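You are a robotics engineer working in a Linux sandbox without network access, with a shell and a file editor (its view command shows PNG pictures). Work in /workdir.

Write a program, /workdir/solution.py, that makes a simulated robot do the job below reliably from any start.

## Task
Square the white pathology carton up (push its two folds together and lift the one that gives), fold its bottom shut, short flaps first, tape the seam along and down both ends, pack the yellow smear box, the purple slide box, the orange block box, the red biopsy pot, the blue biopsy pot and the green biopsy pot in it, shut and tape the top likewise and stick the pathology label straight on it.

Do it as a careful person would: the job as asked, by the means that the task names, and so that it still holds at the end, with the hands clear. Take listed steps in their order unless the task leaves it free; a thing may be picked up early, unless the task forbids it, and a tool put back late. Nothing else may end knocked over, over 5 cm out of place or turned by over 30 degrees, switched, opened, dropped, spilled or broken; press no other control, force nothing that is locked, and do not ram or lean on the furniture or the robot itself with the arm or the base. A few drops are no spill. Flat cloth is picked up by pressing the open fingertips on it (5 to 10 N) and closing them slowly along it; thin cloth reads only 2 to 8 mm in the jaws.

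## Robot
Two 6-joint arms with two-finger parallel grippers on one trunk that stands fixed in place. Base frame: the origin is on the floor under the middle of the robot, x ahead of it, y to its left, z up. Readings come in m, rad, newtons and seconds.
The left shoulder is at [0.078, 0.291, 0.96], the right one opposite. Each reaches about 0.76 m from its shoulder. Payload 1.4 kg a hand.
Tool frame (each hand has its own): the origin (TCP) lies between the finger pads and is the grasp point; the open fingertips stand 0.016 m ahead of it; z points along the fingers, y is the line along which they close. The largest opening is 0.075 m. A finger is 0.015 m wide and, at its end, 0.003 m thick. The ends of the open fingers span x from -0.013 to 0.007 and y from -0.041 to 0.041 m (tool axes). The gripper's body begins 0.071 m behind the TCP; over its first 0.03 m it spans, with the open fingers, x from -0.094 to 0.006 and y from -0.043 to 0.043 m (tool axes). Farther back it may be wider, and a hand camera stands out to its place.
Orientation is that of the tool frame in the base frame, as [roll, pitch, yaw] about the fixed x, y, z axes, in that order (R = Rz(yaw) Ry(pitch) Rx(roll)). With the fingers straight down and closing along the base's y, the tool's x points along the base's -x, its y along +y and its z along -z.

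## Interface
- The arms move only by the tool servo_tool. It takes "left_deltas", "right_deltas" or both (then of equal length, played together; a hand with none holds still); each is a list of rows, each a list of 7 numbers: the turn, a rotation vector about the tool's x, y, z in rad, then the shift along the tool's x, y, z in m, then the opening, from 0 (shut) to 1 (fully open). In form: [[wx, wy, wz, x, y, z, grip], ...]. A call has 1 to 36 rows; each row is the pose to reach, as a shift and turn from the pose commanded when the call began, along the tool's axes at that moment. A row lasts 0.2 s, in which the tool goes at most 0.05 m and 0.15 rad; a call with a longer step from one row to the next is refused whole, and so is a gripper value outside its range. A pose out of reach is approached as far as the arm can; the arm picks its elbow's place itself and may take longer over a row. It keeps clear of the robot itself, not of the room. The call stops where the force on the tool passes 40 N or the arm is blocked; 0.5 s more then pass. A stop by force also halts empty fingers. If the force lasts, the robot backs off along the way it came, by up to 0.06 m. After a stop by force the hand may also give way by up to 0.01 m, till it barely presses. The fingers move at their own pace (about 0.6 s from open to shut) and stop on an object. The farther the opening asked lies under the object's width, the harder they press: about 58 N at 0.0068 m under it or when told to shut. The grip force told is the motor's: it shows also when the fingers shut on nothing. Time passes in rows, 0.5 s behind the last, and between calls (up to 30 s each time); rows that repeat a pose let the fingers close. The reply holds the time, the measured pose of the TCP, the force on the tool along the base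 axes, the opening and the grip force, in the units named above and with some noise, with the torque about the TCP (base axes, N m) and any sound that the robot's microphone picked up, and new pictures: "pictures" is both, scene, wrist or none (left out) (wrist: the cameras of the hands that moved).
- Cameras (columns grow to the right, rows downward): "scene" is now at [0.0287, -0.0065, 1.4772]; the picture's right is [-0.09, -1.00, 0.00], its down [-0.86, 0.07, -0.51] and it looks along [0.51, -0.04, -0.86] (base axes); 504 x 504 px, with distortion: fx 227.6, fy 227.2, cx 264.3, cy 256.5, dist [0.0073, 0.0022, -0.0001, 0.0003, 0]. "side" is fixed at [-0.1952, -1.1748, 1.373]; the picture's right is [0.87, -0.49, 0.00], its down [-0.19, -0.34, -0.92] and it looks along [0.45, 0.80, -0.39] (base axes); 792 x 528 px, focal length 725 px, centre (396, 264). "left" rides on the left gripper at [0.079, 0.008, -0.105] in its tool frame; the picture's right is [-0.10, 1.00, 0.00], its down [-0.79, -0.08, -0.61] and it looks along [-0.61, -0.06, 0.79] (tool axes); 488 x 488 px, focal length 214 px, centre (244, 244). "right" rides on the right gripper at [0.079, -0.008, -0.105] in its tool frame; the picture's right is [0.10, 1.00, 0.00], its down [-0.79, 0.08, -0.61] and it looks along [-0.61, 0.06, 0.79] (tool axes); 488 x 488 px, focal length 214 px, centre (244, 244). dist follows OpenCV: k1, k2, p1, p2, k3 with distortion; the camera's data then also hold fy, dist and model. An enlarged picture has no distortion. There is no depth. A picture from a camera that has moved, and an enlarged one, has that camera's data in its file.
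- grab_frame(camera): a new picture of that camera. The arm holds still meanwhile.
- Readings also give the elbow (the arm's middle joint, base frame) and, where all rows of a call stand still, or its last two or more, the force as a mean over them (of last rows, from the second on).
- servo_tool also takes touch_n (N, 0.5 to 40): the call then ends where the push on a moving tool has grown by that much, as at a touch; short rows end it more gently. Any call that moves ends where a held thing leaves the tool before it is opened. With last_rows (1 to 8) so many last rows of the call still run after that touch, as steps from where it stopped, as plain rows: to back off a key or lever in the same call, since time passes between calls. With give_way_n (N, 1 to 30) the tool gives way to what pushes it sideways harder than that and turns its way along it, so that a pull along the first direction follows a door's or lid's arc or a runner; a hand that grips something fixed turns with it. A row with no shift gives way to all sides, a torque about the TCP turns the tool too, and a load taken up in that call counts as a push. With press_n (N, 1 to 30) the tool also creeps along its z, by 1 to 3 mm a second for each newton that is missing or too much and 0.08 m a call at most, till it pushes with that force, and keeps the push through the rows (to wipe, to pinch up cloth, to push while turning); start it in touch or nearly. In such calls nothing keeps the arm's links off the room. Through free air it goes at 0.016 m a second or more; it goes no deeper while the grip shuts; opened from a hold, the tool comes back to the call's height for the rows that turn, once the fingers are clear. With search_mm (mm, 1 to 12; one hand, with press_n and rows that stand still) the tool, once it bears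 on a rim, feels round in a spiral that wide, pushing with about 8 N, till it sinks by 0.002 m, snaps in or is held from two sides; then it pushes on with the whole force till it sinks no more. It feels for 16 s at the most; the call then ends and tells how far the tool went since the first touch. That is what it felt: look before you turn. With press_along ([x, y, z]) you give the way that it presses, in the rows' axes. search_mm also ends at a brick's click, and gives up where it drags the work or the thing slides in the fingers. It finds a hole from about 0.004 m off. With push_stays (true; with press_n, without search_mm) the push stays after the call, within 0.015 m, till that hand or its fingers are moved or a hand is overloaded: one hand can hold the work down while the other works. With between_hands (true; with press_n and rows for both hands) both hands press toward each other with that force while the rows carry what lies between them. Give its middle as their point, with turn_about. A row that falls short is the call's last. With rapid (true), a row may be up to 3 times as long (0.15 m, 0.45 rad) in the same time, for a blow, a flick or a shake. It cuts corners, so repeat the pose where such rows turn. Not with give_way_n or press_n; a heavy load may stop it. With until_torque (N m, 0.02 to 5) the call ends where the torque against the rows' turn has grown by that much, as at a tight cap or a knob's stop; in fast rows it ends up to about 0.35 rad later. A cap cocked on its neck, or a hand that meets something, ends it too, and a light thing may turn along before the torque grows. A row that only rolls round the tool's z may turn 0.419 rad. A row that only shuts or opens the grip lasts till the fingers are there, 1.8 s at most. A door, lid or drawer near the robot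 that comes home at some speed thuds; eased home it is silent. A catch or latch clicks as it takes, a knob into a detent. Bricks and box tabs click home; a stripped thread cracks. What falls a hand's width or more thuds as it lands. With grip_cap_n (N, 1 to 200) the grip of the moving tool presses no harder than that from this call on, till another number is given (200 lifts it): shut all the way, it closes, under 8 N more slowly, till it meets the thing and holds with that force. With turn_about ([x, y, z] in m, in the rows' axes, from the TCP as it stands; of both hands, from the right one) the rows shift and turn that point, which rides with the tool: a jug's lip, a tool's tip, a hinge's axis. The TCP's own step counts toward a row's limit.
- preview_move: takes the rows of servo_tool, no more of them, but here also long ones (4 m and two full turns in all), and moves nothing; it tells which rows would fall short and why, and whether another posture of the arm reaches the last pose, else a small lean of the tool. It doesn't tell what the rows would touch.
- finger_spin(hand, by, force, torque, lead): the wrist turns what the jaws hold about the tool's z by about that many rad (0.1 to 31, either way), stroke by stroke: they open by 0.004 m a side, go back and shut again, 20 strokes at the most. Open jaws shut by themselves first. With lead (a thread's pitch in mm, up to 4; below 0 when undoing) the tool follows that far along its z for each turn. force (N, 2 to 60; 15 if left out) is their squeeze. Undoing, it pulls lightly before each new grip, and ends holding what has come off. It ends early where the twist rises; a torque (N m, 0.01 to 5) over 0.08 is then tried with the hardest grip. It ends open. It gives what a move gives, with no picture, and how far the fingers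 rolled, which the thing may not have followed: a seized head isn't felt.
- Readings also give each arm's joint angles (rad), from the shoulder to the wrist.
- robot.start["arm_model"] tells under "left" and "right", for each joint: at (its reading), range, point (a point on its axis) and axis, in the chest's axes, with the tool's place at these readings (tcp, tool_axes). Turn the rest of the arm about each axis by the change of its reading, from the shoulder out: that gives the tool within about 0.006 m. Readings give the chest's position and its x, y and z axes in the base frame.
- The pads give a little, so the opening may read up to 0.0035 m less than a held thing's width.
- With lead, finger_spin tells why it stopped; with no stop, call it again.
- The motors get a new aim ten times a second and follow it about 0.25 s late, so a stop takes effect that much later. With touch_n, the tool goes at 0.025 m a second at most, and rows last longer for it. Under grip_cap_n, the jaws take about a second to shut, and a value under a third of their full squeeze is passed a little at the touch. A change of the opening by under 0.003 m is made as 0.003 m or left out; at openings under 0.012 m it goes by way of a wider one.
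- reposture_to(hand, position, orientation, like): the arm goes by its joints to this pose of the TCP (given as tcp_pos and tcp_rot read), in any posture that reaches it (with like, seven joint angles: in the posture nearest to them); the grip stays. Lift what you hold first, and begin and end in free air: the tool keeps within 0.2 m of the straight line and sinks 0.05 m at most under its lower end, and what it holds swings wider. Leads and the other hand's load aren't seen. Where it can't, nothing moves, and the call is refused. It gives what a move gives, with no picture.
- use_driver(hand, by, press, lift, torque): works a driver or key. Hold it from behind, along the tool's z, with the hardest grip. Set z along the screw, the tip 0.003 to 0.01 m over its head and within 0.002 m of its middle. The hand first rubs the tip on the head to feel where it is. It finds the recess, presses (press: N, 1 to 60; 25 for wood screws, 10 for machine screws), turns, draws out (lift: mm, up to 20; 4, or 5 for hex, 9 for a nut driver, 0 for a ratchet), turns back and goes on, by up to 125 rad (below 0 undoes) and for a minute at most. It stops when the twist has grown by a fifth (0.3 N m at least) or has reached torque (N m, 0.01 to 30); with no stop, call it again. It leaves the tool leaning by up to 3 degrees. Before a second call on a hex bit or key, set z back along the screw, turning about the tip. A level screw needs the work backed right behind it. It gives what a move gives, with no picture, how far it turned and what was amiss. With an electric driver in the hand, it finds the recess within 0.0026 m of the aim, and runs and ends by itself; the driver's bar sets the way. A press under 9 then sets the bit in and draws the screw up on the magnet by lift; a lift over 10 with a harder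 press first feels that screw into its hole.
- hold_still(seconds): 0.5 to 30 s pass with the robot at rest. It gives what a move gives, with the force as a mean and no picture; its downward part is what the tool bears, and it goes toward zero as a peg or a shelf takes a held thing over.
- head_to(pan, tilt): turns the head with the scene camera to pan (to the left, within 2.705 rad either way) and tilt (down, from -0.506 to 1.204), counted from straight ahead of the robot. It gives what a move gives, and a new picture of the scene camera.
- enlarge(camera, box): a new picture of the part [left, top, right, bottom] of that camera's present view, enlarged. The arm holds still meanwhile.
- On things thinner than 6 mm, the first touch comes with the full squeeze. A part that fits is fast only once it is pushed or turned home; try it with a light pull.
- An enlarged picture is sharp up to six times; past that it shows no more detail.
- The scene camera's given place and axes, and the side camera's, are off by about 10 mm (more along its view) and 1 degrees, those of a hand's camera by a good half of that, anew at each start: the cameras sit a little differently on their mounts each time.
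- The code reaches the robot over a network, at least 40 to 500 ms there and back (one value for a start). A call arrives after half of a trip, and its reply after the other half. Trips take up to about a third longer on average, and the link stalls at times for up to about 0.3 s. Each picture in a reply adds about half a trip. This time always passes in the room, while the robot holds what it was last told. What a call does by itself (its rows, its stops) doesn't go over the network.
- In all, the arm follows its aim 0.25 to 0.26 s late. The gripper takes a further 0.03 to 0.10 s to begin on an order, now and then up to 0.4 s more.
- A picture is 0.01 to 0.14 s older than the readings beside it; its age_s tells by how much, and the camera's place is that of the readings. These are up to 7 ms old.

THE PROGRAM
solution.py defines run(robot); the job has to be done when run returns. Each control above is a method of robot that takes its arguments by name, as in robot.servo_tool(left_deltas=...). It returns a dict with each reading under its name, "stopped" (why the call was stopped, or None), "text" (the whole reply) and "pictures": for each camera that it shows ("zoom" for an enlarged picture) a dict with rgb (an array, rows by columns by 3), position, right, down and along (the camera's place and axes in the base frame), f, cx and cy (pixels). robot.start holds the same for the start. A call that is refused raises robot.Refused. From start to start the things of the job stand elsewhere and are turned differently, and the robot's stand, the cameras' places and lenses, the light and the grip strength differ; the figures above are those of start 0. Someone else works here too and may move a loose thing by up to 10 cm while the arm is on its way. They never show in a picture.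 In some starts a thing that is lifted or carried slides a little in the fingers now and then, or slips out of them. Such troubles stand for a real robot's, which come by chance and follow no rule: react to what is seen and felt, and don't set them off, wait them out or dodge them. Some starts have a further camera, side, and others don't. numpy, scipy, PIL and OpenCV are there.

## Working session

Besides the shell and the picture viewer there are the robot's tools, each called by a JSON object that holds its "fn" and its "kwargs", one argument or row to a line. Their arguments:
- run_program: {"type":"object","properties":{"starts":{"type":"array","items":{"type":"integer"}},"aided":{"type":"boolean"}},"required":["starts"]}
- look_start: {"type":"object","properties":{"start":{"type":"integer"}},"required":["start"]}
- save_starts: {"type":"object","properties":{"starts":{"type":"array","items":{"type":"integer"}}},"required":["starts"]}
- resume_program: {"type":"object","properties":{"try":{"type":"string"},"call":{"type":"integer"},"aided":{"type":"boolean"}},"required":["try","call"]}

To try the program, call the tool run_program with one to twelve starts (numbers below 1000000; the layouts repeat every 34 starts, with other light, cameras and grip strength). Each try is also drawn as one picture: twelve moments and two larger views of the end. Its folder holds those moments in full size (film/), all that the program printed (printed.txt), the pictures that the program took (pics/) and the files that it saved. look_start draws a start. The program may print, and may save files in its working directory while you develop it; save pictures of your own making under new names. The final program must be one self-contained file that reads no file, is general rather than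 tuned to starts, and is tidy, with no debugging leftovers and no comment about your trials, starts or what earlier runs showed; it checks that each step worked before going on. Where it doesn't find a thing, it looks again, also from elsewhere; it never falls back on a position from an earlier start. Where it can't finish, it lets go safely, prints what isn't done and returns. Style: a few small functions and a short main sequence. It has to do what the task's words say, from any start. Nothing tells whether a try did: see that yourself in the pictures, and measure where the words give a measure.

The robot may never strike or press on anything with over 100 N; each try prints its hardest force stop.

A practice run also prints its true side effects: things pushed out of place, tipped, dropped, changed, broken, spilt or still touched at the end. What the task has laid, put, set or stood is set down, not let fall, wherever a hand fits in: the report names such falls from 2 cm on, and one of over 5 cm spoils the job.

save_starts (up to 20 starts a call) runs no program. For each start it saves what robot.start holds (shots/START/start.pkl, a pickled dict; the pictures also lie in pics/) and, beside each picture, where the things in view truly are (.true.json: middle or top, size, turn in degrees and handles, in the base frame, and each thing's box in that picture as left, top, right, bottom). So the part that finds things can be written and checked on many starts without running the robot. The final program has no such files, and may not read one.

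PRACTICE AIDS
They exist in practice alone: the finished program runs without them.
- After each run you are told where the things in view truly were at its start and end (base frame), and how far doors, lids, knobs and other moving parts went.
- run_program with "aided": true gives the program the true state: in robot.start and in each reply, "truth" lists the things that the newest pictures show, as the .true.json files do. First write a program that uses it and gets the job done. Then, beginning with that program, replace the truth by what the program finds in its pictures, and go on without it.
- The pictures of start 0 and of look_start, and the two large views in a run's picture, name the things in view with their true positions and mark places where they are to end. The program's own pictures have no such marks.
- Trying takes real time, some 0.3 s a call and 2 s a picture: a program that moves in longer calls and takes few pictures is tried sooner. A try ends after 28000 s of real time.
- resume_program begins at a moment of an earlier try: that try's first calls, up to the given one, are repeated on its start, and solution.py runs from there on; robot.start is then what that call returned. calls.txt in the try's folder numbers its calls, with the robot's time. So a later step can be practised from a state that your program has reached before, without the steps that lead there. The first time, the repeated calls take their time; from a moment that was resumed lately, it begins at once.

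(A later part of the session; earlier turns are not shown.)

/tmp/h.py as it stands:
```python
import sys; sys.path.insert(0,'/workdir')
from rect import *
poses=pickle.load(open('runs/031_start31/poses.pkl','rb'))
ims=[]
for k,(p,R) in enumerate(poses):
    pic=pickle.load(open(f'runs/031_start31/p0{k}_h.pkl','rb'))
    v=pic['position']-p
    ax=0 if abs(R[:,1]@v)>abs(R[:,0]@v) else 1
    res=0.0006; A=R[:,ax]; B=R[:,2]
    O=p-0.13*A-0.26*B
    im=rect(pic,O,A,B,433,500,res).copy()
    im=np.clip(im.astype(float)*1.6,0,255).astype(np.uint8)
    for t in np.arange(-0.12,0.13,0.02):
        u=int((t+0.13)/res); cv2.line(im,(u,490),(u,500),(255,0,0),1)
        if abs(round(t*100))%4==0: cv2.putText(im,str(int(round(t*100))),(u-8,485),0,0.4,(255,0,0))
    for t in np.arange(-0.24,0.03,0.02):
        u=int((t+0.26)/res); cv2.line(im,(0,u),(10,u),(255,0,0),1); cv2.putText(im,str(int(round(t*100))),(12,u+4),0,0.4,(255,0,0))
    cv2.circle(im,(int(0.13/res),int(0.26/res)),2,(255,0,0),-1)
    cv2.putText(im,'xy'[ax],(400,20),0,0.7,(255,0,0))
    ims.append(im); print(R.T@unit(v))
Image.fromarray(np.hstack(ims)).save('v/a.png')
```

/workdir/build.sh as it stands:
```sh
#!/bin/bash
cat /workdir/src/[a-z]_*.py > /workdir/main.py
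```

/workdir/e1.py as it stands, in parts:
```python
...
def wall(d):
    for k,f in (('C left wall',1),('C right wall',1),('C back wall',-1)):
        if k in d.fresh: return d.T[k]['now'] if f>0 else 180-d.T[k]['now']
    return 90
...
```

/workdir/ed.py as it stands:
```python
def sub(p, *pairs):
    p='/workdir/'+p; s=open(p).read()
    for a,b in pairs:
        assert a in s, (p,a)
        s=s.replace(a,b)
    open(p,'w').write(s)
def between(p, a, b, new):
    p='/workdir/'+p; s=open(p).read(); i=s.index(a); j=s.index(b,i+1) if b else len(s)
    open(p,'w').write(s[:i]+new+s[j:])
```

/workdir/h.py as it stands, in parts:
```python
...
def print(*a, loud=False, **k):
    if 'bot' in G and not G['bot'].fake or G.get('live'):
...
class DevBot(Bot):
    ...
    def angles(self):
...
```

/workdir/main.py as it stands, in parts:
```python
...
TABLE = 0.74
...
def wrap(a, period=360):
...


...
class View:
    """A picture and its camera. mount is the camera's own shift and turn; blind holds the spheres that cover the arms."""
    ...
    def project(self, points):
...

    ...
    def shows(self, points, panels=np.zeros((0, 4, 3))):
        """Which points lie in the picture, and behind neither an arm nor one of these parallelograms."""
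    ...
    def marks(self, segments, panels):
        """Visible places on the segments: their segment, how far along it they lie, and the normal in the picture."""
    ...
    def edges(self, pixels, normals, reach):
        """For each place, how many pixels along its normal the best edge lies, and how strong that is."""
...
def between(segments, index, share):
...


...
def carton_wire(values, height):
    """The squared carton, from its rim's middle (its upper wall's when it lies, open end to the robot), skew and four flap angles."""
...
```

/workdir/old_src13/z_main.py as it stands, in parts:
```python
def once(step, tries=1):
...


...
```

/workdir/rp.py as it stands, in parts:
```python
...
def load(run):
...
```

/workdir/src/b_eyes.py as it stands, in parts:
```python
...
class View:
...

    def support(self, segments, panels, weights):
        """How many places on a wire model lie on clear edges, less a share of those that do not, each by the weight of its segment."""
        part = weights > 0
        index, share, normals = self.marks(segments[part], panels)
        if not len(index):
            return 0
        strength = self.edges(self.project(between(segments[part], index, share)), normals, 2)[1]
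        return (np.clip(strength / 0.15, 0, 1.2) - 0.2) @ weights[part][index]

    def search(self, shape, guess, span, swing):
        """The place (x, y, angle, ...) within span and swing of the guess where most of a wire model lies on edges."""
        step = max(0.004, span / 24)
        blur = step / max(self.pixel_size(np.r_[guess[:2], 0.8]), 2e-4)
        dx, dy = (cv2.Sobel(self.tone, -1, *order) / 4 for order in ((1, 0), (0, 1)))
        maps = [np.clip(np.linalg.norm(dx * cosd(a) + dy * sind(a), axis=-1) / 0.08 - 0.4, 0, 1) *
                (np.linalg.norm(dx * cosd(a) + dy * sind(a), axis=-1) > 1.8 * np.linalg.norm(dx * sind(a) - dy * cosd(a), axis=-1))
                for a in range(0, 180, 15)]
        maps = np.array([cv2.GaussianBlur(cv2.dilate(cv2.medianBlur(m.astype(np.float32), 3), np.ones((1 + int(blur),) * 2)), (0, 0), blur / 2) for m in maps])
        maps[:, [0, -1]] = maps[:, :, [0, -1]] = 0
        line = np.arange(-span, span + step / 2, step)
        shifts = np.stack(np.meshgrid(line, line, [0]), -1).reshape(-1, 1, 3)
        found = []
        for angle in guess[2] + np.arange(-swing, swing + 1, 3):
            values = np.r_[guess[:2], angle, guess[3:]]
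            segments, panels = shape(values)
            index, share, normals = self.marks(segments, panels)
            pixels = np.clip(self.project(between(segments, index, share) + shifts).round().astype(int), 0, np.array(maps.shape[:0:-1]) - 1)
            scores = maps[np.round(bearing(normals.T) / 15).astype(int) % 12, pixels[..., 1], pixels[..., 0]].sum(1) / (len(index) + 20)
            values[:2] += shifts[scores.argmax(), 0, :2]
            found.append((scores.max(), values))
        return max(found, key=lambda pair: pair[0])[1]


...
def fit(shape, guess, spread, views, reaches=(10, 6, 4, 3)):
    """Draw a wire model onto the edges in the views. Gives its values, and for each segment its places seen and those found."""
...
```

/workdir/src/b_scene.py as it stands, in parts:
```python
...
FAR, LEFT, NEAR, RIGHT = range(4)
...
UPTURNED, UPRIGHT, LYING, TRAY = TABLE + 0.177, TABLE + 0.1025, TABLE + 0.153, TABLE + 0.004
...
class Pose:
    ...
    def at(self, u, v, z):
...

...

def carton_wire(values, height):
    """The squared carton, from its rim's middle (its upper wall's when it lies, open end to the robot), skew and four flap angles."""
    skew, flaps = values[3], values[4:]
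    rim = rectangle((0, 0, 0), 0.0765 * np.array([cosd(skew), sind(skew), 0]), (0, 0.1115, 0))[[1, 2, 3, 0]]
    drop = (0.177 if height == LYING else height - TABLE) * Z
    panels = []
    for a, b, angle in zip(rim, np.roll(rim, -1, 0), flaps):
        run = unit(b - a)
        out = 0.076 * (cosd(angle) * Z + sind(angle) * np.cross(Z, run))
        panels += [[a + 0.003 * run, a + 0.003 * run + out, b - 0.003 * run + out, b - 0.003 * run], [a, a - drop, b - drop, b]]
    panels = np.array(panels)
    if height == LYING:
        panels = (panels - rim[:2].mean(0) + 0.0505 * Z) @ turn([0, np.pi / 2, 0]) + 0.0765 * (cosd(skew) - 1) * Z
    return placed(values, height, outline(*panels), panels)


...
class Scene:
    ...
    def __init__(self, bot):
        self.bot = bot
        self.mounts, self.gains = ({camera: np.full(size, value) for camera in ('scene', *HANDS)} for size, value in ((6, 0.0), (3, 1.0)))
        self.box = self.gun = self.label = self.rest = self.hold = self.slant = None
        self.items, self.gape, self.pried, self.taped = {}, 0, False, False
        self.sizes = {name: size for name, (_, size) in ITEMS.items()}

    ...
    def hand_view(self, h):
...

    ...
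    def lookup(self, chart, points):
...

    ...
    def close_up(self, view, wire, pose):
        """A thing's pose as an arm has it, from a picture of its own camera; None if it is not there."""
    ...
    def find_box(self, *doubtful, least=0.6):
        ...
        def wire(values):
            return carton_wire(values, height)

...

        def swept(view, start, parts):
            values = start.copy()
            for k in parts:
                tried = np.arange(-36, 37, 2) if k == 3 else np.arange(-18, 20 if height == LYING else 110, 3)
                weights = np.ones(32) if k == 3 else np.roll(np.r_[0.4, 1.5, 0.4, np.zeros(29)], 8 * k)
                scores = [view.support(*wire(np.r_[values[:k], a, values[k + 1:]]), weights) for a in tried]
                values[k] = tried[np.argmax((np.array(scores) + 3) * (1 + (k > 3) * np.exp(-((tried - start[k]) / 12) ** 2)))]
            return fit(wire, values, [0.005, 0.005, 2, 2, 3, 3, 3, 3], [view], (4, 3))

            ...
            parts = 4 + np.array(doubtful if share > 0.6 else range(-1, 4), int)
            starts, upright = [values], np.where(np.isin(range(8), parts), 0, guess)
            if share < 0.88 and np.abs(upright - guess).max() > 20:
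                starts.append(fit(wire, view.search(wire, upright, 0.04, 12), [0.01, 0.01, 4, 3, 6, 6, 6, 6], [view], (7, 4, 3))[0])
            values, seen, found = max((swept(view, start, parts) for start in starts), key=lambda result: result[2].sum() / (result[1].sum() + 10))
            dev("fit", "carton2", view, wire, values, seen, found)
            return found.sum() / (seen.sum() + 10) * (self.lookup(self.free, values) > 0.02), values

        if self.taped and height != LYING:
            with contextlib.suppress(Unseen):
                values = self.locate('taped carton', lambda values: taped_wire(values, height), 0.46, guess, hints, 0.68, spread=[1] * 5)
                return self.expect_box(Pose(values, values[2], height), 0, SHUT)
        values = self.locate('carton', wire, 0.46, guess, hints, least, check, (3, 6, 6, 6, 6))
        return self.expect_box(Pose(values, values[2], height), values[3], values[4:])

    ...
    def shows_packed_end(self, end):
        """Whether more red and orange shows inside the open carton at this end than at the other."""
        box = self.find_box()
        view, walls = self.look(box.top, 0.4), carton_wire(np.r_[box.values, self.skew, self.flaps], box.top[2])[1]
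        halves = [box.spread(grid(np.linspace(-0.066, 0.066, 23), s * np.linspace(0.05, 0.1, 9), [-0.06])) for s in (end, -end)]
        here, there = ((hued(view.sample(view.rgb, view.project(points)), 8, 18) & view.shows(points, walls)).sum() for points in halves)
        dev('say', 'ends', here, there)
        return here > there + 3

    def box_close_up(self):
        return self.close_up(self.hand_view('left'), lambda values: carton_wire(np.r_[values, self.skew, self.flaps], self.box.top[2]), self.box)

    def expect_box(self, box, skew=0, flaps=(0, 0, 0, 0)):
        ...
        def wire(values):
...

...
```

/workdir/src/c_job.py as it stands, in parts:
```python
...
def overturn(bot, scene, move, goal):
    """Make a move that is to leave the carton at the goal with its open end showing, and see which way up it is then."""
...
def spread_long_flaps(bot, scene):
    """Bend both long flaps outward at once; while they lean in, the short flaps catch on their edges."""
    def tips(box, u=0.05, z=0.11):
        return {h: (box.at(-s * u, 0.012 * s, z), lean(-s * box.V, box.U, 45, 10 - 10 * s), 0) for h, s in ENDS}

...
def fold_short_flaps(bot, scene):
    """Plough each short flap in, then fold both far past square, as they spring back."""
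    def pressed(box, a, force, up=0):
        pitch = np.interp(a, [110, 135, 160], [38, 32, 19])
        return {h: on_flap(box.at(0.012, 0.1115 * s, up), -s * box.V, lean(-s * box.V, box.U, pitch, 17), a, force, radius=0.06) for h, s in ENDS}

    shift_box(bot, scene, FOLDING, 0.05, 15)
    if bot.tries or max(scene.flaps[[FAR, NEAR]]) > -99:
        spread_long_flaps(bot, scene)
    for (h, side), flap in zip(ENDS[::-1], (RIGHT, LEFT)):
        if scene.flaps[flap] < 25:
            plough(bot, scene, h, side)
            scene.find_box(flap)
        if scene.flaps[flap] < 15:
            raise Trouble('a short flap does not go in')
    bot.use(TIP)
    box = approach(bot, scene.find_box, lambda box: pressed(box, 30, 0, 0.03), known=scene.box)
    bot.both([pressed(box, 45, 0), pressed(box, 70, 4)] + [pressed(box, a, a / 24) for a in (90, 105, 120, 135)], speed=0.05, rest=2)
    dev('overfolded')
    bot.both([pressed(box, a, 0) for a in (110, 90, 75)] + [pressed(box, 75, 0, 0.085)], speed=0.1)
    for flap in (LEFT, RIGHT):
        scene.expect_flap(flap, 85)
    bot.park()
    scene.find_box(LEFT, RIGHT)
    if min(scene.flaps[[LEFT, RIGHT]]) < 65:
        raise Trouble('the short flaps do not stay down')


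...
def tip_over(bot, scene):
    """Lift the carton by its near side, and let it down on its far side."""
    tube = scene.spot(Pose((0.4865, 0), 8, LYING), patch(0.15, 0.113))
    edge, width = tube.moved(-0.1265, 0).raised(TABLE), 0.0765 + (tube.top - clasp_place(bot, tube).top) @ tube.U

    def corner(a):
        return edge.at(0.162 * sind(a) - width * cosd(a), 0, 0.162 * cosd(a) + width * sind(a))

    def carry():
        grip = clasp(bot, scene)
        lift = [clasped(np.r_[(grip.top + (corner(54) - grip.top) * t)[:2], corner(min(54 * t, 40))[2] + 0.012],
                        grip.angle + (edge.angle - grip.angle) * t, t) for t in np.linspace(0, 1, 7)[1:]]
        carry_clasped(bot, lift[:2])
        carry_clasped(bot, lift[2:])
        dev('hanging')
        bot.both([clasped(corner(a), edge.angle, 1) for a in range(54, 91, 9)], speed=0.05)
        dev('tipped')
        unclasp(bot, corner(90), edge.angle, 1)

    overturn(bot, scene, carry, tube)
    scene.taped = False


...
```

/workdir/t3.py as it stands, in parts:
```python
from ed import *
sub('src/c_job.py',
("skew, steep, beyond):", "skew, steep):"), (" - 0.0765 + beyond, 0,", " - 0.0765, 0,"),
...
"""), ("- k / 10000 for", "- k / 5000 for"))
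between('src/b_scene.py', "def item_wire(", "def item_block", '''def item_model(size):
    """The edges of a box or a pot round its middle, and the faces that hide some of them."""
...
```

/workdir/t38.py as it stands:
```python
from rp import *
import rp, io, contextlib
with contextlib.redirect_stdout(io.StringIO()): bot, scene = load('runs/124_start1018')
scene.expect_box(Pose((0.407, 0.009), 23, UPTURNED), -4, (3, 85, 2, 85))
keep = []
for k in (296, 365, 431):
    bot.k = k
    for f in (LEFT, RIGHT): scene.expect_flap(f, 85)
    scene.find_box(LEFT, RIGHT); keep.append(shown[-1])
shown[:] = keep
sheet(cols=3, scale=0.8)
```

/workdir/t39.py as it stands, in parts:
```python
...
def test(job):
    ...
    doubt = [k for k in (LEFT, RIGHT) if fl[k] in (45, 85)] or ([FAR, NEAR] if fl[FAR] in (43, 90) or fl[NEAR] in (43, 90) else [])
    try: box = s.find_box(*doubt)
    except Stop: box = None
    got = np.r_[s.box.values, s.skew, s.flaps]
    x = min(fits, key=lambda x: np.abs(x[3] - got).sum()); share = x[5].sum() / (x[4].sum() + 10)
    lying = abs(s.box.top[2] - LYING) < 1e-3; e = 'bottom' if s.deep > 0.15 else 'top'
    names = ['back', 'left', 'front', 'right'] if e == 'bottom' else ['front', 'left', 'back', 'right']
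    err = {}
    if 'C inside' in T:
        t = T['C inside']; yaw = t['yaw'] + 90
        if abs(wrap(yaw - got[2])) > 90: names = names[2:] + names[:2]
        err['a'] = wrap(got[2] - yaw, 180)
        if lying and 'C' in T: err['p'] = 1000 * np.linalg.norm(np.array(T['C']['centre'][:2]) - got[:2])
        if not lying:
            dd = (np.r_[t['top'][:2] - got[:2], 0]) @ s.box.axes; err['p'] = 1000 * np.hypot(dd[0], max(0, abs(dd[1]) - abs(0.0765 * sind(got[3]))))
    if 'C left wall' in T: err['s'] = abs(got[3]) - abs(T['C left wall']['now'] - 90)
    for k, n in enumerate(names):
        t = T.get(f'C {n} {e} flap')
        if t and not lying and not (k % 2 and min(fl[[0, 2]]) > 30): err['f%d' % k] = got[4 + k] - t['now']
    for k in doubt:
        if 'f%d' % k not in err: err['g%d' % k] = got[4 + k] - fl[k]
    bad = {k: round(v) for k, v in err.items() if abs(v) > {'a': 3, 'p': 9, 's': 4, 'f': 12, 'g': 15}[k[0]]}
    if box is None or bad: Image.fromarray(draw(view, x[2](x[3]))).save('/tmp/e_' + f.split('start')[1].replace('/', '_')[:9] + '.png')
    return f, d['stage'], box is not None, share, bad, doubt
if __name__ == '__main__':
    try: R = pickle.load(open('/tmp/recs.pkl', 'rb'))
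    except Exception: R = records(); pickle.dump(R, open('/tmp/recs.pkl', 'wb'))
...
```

View /workdir/v/a.png

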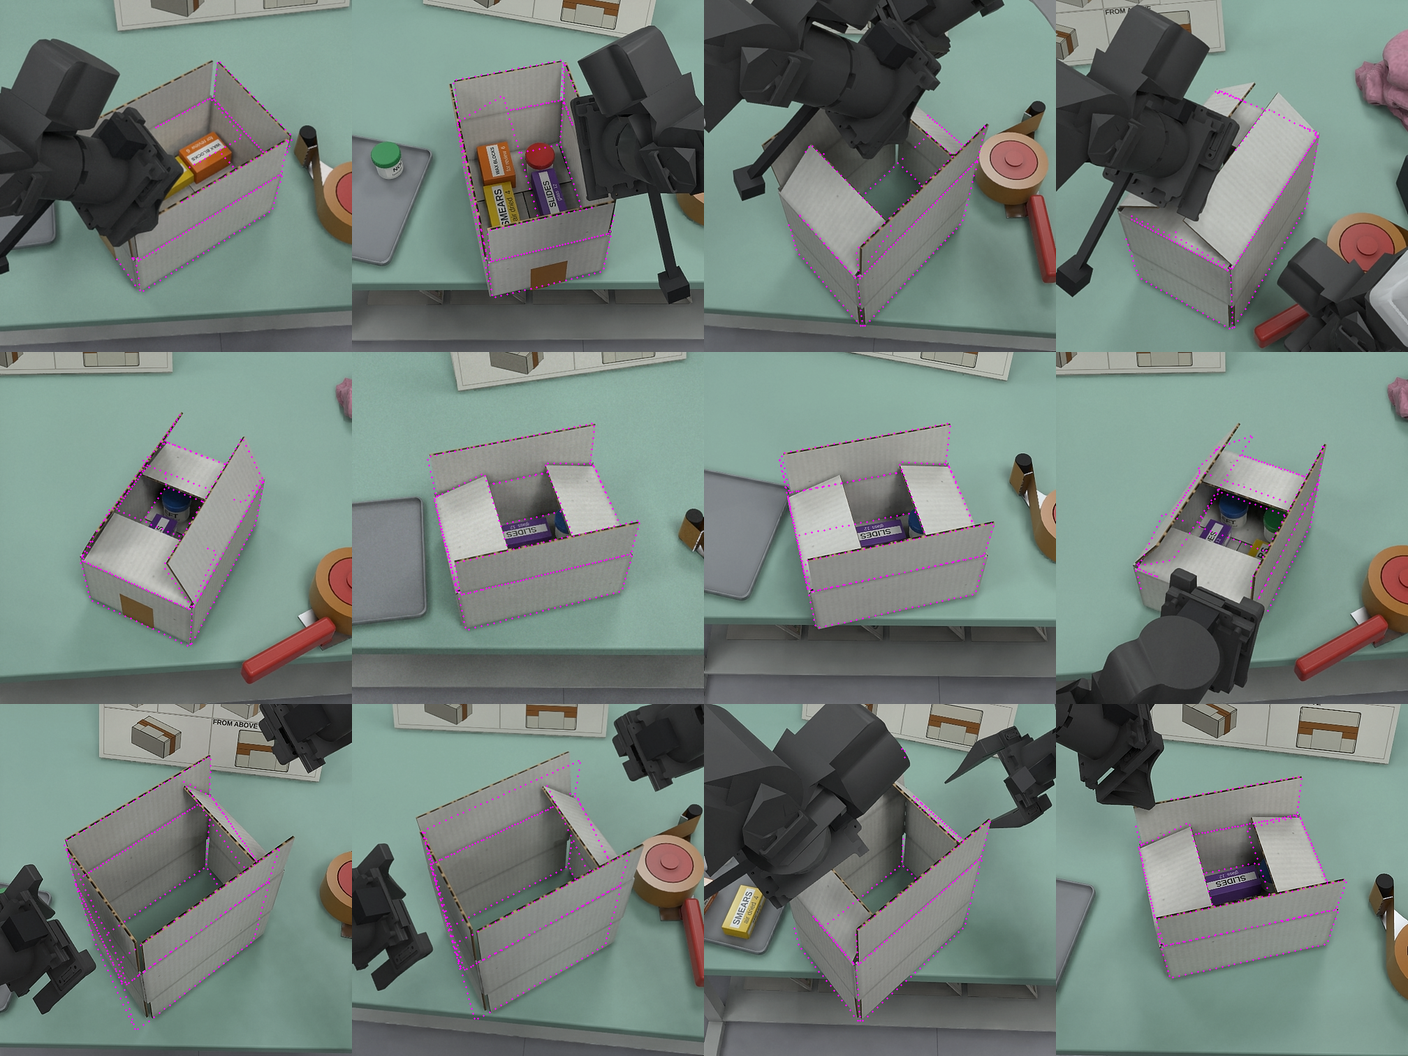

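```bash
cd /workdir && cat > t40.py <<'E'
"""flap sweeps: old and new scoring against the truth"""
from t39 import *
def parts(view, segments, panels):
    index, share, normals = view.marks(segments, panels); pixels = view.project(between(segments, index, share)).astype(np.float32)
    apart = pixels[:, None] - pixels
    crowd = ((np.abs((apart * normals).sum(-1)) < 3) * np.clip(1 - np.linalg.norm(apart, axis=-1) / 9, 0, 1)).sum(1)
    return index.astype(np.int8), view.edges(pixels, normals, 2)[1].astype(np.float16), crowd.astype(np.float16)
def sweep(job):
    f, _ = job; d = pickle.load(open(f, 'rb')); T = d['truth']; v = d['values'].copy(); H = d['box'].top[2]
    if abs(H - LYING) < 1e-3 or 'C inside' not in T: return []
    view = View(dict(d['pic'], rgb=d['pic']['rgb'] * d['gains']['scene']), d['mount']['scene'], d['blind'])
    e = 'bottom' if H > 0.9 else 'top'; names = ['back', 'left', 'front', 'right'] if e == 'bottom' else ['front', 'left', 'back', 'right']
    if abs(wrap(T['C inside']['yaw'] + 90 - v[2])) > 90: names = names[2:] + names[:2]
    if abs(wrap(T['C inside']['yaw'] + 90 - v[2], 180)) > 2 or abs(v[3]) > 5: return []
    true = {k: T[f'C {n} {e} flap']['now'] for k, n in enumerate(names) if f'C {n} {e} flap' in T}
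    if d['stage'][:5] in ('longs', 'guntu') or (d['flaps'][[1, 3]] == 85).all():
        for k in (1, 3): true.setdefault(k, 78)
    for k, a in true.items():
        if abs(v[4 + k] - a) > 10: v[4 + k] = a
    out = []
    for k, a in true.items():
        if k % 2 and d['stage'][:6] != 'shorts': continue
        tried = np.arange(-18, 110, 3); edge = carton_wire(v, H)[0][8 * k + 1]
        vis = view.shows(np.linspace(*edge, 10)).mean()
        out.append((f, d['stage'], k, a, vis, [parts(view, *carton_wire(np.r_[v[:4 + k], t, v[5 + k:]], H)) for t in tried]))
    return out
if __name__ == '__main__':
    R = pickle.load(open('/tmp/recs.pkl', 'rb'))
    R = [r for i, r in enumerate(R) if i % 3 == 0 or (lambda d: d['stage'][:6] == 'shorts' and d['flaps'].max() > 30)(pickle.load(open(r[0], 'rb')))]
    with multiprocessing.Pool(2) as pool: out = sum(pool.map(sweep, R), [])
    pickle.dump(out, open('/tmp/sweeps.pkl', 'wb')); builtins.print(len(R), len(out))
E
export OMP_NUM_THREADS=1 OPENBLAS_NUM_THREADS=1; time python t40.py
cat > t41.py <<'E'
import pickle, numpy as np, collections
S = pickle.load(open('/tmp/sweeps.pkl', 'rb')); tried = np.arange(-18, 110, 3)
def old(k, i, s, c): w = np.roll(np.r_[0.4, 1.5, 0.4, np.zeros(29)], 8 * k); return (np.clip(s / 0.15, 0, 1.2) - 0.2) @ w[i]
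def new(base, top, scale=0.15): return lambda k, i, s, c: (np.clip(s / scale, 0, top) - base) @ (1 / c)
for name, fn in [('old', old)] + [(f'new{b},{t}', new(b, t)) for b in (0.2, 0.4, 0.6) for t in (1.2, 2, 3)]:
    marg = collections.defaultdict(list)
    for f, stage, k, a, vis, P in S:
        sc = np.array([fn(k, i, s.astype(float), c.astype(float)) for i, s, c in P]); near = abs(tried - a) < 16
        marg[(k % 2, int(np.digitize(a, [20, 62])), vis > 0.5)].append(sc[near].max() - sc[abs(tried - a) > 22].max())
    print(name, *[f'{"LS"[k[0]]}{k[1]}{"hv"[int(k[2])]}:{(np.array(v) < 0).sum()}/{len(v)}({min(v):.0f},{np.median(v):.0f})' for k, v in sorted(marg.items())])
E
python t41.py
```

```text
366 634
old L0h:45/72(-27,-5) L0v:1/233(-1,23) L1h:10/14(-7,-2) L1v:0/19(6,26) L2h:7/16(-14,3) S0h:19/25(-7,-2) S0v:0/59(8,21) S1h:13/17(-7,-1) S1v:2/115(-1,14) S2h:1/2(-12,-5) S2v:4/62(-4,7)
new0.2,1.2 L0h:25/72(-13,2) L0v:0/233(6,21) L1h:1/14(-2,11) L1v:0/19(5,25) L2h:4/16(-4,4) S0h:8/25(-3,1) S0v:0/59(0,15) S1h:8/17(-3,0) S1v:1/115(-0,13) S2h:1/2(-1,2) S2v:0/62(2,9)
new0.2,2 L0h:17/72(-15,6) L0v:0/233(11,41) L1h:2/14(-3,18) L1v:0/19(24,42) L2h:3/16(-5,7) S0h:7/25(-6,2) S0v:0/59(3,26) S1h:6/17(-2,0) S1v:1/115(-0,23) S2h:1/2(-1,4) S2v:0/62(3,17)
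new0.2,3 L0h:15/72(-17,12) L0v:0/233(17,63) L1h:1/14(-4,22) L1v:0/19(36,64) L2h:2/16(-4,8) S0h:6/25(-11,4) S0v:0/59(2,40) S1h:4/17(-3,1) S1v:1/115(-0,36) S2h:1/2(-2,6) S2v:0/62(1,26)
new0.4,1.2 L0h:18/72(-10,3) L0v:0/233(6,20) L1h:1/14(-1,12) L1v:0/19(6,24) L2h:4/16(-2,5) S0h:7/25(-2,2) S0v:0/59(2,13) S1h:9/17(-3,-0) S1v:0/115(0,12) S2h:1/2(-0,2) S2v:0/62(2,10)
new0.4,2 L0h:15/72(-12,7) L0v:0/233(12,39) L1h:1/14(-1,19) L1v:0/19(24,41) L2h:2/16(-3,7) S0h:6/25(-5,3) S0v:0/59(5,24) S1h:7/17(-2,1) S1v:0/115(1,24) S2h:1/2(-1,5) S2v:0/62(3,18)
new0.4,3 L0h:13/72(-14,13) L0v:0/233(17,61) L1h:1/14(-3,23) L1v:0/19(37,63) L2h:2/16(-2,7) S0h:6/25(-10,4) S0v:0/59(3,37) S1h:5/17(-3,1) S1v:0/115(0,36) S2h:1/2(-2,7) S2v:0/62(2,27)
new0.6,1.2 L0h:10/72(-7,4) L0v:0/233(4,18) L1h:0/14(1,12) L1v:0/19(7,22) L2h:1/16(-0,4) S0h:5/25(-3,2) S0v:0/59(2,12) S1h:7/17(-3,0) S1v:0/115(0,12) S2h:1/2(-0,2) S2v:0/62(1,11)
new0.6,2 L0h:13/72(-9,9) L0v:0/233(12,37) L1h:0/14(0,20) L1v:0/19(25,40) L2h:2/16(-1,5) S0h:7/25(-4,4) S0v:0/59(5,22) S1h:5/17(-3,1) S1v:0/115(1,24) S2h:1/2(-1,5) S2v:0/62(3,18)
new0.6,3 L0h:13/72(-11,14) L0v:0/233(18,59) L1h:1/14(-1,24) L1v:0/19(39,62) L2h:2/16(-1,7) S0h:6/25(-8,5) S0v:0/59(4,36) S1h:5/17(-3,2) S1v:0/115(1,36) S2h:1/2(-1,8) S2v:0/62(3,27)
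real	1m28.770s
user	2m46.342s
sys	0m0.898s
```

```bash
cd /workdir && mkdir -p old_src21 && cp src/*.py old_src21/ && python - <<'E'
from ed import *
between('src/b_eyes.py', "    def support(self", "    def search(self", '''    def support(self, segments, panels):
        """How many places on a wire model lie on clear edges, less a share of those that do not; places that coincide count once."""
        index, share, normals = self.marks(segments, panels)
        if not len(index):
            return 0
        pixels = self.project(between(segments, index, share))
        apart = pixels[:, None] - pixels
        crowd = ((np.abs((apart * normals).sum(-1)) < 3) * np.clip(1 - np.linalg.norm(apart, axis=-1) / 9, 0, 1)).sum(1)
        return (np.clip(self.edges(pixels, normals, 2)[1] / 0.15, 0, 2) - 0.6) @ (1 / crowd)

''')
between('src/b_scene.py', "        def swept(view, start, parts):", "        if self.taped and height != LYING:", '''        def swept(view, values, parts):
            for k in parts:
                tried = np.arange(-36, 37, 2) if k == 3 else np.arange(-18, 20 if height == LYING else 110, 3)
                hidden = 1 - view.shows(np.linspace(*wire(np.r_[values[:k], guess[k:]])[0][8 * k - 31], 10)).mean()
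                expected = (k > 3) * (2 + 12 * hidden) * np.exp(-((tried - guess[k]) / 12) ** 2)
                values[k] = tried[np.argmax([view.support(*wire(np.r_[values[:k], a, values[k + 1:]])) for a in tried] + expected)]
            return fit(wire, values, [0.005, 0.005, 2, 2, 3, 3, 3, 3], [view], (4, 3))

        def check(view, values, share):
            parts = 4 + np.array(doubtful if share > 0.6 else range(-1, 4), int)
            others = [view.search(wire, np.r_[guess[:3], skew, guess[4:]], 0.045, 18) for skew in (0, -12, 12) if share < 0.8]
            starts = [values] + [fit(wire, other, [0.01, 0.01, 4, 3, 6, 6, 6, 6], [view], (7, 4, 3))[0] for other in others]
            values, seen, found = max((swept(view, start, parts) for start in starts), key=lambda result: view.support(*wire(result[0])))
            dev("fit", "carton2", view, wire, values, seen, found)
            return found.sum() / (seen.sum() + 10) * (self.lookup(self.free, values) > 0.02), values

''')
sub('src/b_scene.py',
 ("def carton_wire(values, height):", "def carton_wire(values, height, deep):"),
 ("    skew, flaps = values[3], values[4:]\n", "    skew, flaps, drop = values[3], values[4:], deep * Z\n"),
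 ("    drop = (0.177 if height == LYING else height - TABLE) * Z\n", ""),
 ("            return carton_wire(values, height)", "            return carton_wire(values, height, self.deep)"),
 ("carton_wire(np.r_[box.values, self.skew, self.flaps], box.top[2])[1]", "self.box_wire(box.values)[1]"),
 ("""    def box_close_up(self):
        return self.close_up(self.hand_view('left'), lambda values: carton_wire(np.r_[values, self.skew, self.flaps], self.box.top[2]), self.box)
""", """    def box_wire(self, values):
        return carton_wire(np.r_[values, self.skew, self.flaps], self.box.top[2], self.deep)

    def box_close_up(self):
        return self.close_up(self.hand_view('left'), self.box_wire, self.box)
"""),
 ("self.items, self.gape, self.pried, self.taped = {}, 0, False, False", "self.items, self.gape, self.pried, self.taped, self.deep = {}, 0, False, False, UPTURNED - TABLE"))
sub('src/c_job.py',
 ("""    overturn(bot, scene, carry, tube)
    scene.taped = False""", """    overturn(bot, scene, carry, tube)
    scene.taped = False"""))
E
grep -n "carton_wire\|\.deep\|\.taped" src/*.py
```

```text
src/b_scene.py:84:def carton_wire(values, height, deep):
src/b_scene.py:172:        self.items, self.gape, self.pried, self.taped, self.deep = {}, 0, False, False, UPTURNED - TABLE
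src/b_scene.py:375:            return carton_wire(values, height, self.deep)
src/b_scene.py:398:        if self.taped and height != LYING:
src/b_scene.py:420:        self.taped = shares[0] > 0.3
src/b_scene.py:433:        return carton_wire(np.r_[values, self.skew, self.flaps], self.box.top[2], self.deep)
src/c_job.py:345:        if scene.taped:
src/c_job.py:489:    scene.taped = False
src/d_tape.py:202:    scene.taped = True
```

```bash
cd /workdir && python - <<'E'
from ed import *
sub('src/b_scene.py',
 ('''    """The squared carton, from its rim's middle (its upper wall's when it lies, open end to the robot), skew and four flap angles."""
    skew, flaps, drop = values[3], values[4:], deep * Z
''', '''    """The squared carton, from its rim's middle, skew and four flap angles.
    When it lies, so deep and with its open end to the robot, the middle is that of its upper wall."""
    skew, flaps, drop = values[3], values[4:], (deep if height == LYING else height - TABLE) * Z
'''))
sub('src/c_job.py',
 ("""    overturn(bot, scene, carry, tube)
    scene.taped = False""", """    scene.deep = UPRIGHT - TABLE
    overturn(bot, scene, carry, tube)
    scene.taped = False"""),
 ("""    if bot.tries or max(scene.flaps[[FAR, NEAR]]) > -99:
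        spread_long_flaps(bot, scene)
""", ""),
 ("""        if scene.flaps[flap] < 15:
            raise""", """        if scene.flaps[flap] < 15:
            spread_long_flaps(bot, scene)
            raise"""),
 ("box.at(-s * u, 0.012 * s, z)", "box.at(-s * u, 0.003 * s, z)"))
E
./build.sh; export OMP_NUM_THREADS=1 OPENBLAS_NUM_THREADS=1; python t38.py; time python t39.py 2>&1 | grep -v "longs2 BAD.*{'f[13]': -\?[12].}" | tail -70
```

```text
fit 298 carton 0.79/365 [417 22 24 -4 4 83 1 86]
fit 298 carton2 0.85/446 [417 23 24 -3 4 3 0 -9]
fit 367 carton 0.79/369 [413 45 27 -4 4 82 0 87]
fit 367 carton2 0.85/420 [413 45 27 -5 4 5 0 -15]
fit 433 carton 0.69/349 [427 16 16 -2 4 92 -1 87]
fit 433 carton2 0.77/432 [428 13 14 9 3 0 -1 -3]
fit 433 carton 0.64/357 [432 3 15 -3 4 86 -3 88]
fit 433 carton2 0.77/432 [428 13 14 9 3 0 -1 -3]
1015/p042 square BAD 0.86 {'p': 13} []
1015/p043 stand BAD 0.88 {'p': 13} []
1015/p044 stand BAD 0.86 {'p': 13} []
1018/p027 square BAD 0.8 {'p': 15} []
1018/p028 stand BAD 0.89 {'p': 15} []
1018/p029 stand BAD 0.89 {'p': 15} []
2040/p038 square BAD 0.94 {'p': 9} []
2040/p139 shorts BAD 0.9 {'f1': -16} []
2040/p140 shorts BAD 0.84 {'f1': -16} []
2040/p152 shorts BAD 0.85 {'f1': -18} []
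2040/p155 shorts BAD 0.84 {'f1': -19} [3]
2040/p156 shorts BAD 0.82 {'f1': -19} []
2040/p158 shorts BAD 0.86 {'f1': -18} []
2040/p247 swap BAD 0.91 {'f0': 78} []
2040/p248 swap BAD 0.81 {'f0': 83} []
2040/p283 shorts2 BAD 0.88 {'g3': -15} [1, 3]
2040/p293 longs2 BAD 0.82 {'f1': -18, 'f3': -13} []
2045/p041 stand BAD 0.82 {'s': 4} []
2045/p043 stand BAD 0.77 {'s': -6} []
2045/p055 shorts BAD 0.86 {'f0': 13} []
2045/p057 shorts BAD 0.8 {'f0': 13} [3]
2045/p059 shorts BAD 0.8 {'f0': 13} []
2045/p067 shorts BAD 0.85 {'f1': -55} []
2045/p072 shorts BAD 0.88 {'f0': 109} [1]
2045/p075 shorts BAD 0.83 {'f1': -60} []
2045/p076 shorts BAD 0.77 {'f1': -60} []
2045/p078 shorts BAD 0.74 {'f1': -60} []
2045/p080 shorts BAD 0.76 {'f1': -61} []
2045/p083 shorts BAD 0.81 {'f1': -57} []
2045/p084 shorts BAD 0.88 {'f1': -62} []
2045/p133 tape BAD 0.75 {'f0': 33, 'f2': 30} []
2045/p135 tape BAD 0.77 {'f0': 34, 'f2': 31} []
2045/p137 tape BAD 0.78 {'f0': 33, 'f2': 31} []
2045/p140 tape BAD 0.71 {'f0': 32} [0, 2]
2046/p033 square BAD 0.89 {'p': 11} []
2046/p034 stand BAD 0.89 {'p': 11} []
2046/p035 stand BAD 0.9 {'p': 11} []
2046/p180 shorts2 BAD 0.89 {'g3': -15} [1, 3]
2047/p041 shorts rej 0.49 {'a': -30, 'p': 43, 's': -13} []
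2047/p200 longs2 BAD 0.63 {'f0': 16, 'f1': -24} []
2047/p203 longs2 BAD 0.82 {'g0': -25, 'g2': -16} [0, 2]
2048/p049 shorts BAD 0.85 {'f3': -12} []
2048/p110 stand2 rej 0.35 {'a': 29, 'p': 101} []
2048/p176 swap BAD 0.85 {'f0': 93} []
2048/p177 swap BAD 0.85 {'f0': 91} []
2063/p033 square BAD 0.88 {'p': 9} []
2063/p034 stand BAD 0.9 {'p': 9} []
2063/p035 stand BAD 0.87 {'p': 9} []
2063/p175 swap BAD 0.8 {'f2': 61} []
2063/p176 swap BAD 0.86 {'f2': 75} []
2063/p210 shorts2 BAD 0.87 {'g3': -15} [1, 3]
2063/p213 shorts2 BAD 0.89 {'f1': -71} []
2063/p215 shorts2 BAD 0.81 {'f1': -76} []
2063/p217 shorts2 BAD 0.85 {'f1': -76} []
2066/p190 shorts2 BAD 0.89 {'g3': -15} [1, 3]
2069/p061 shorts BAD 0.85 {'f1': -79} []
2069/p063 shorts BAD 0.85 {'f1': -82} []
2069/p064 shorts BAD 0.83 {'f1': -86} []
763 bad 71 rej 2 shares [0.73 0.76 0.85 0.89]
real	6m54.115s
user	13m7.912s
sys	0m18.263s
```

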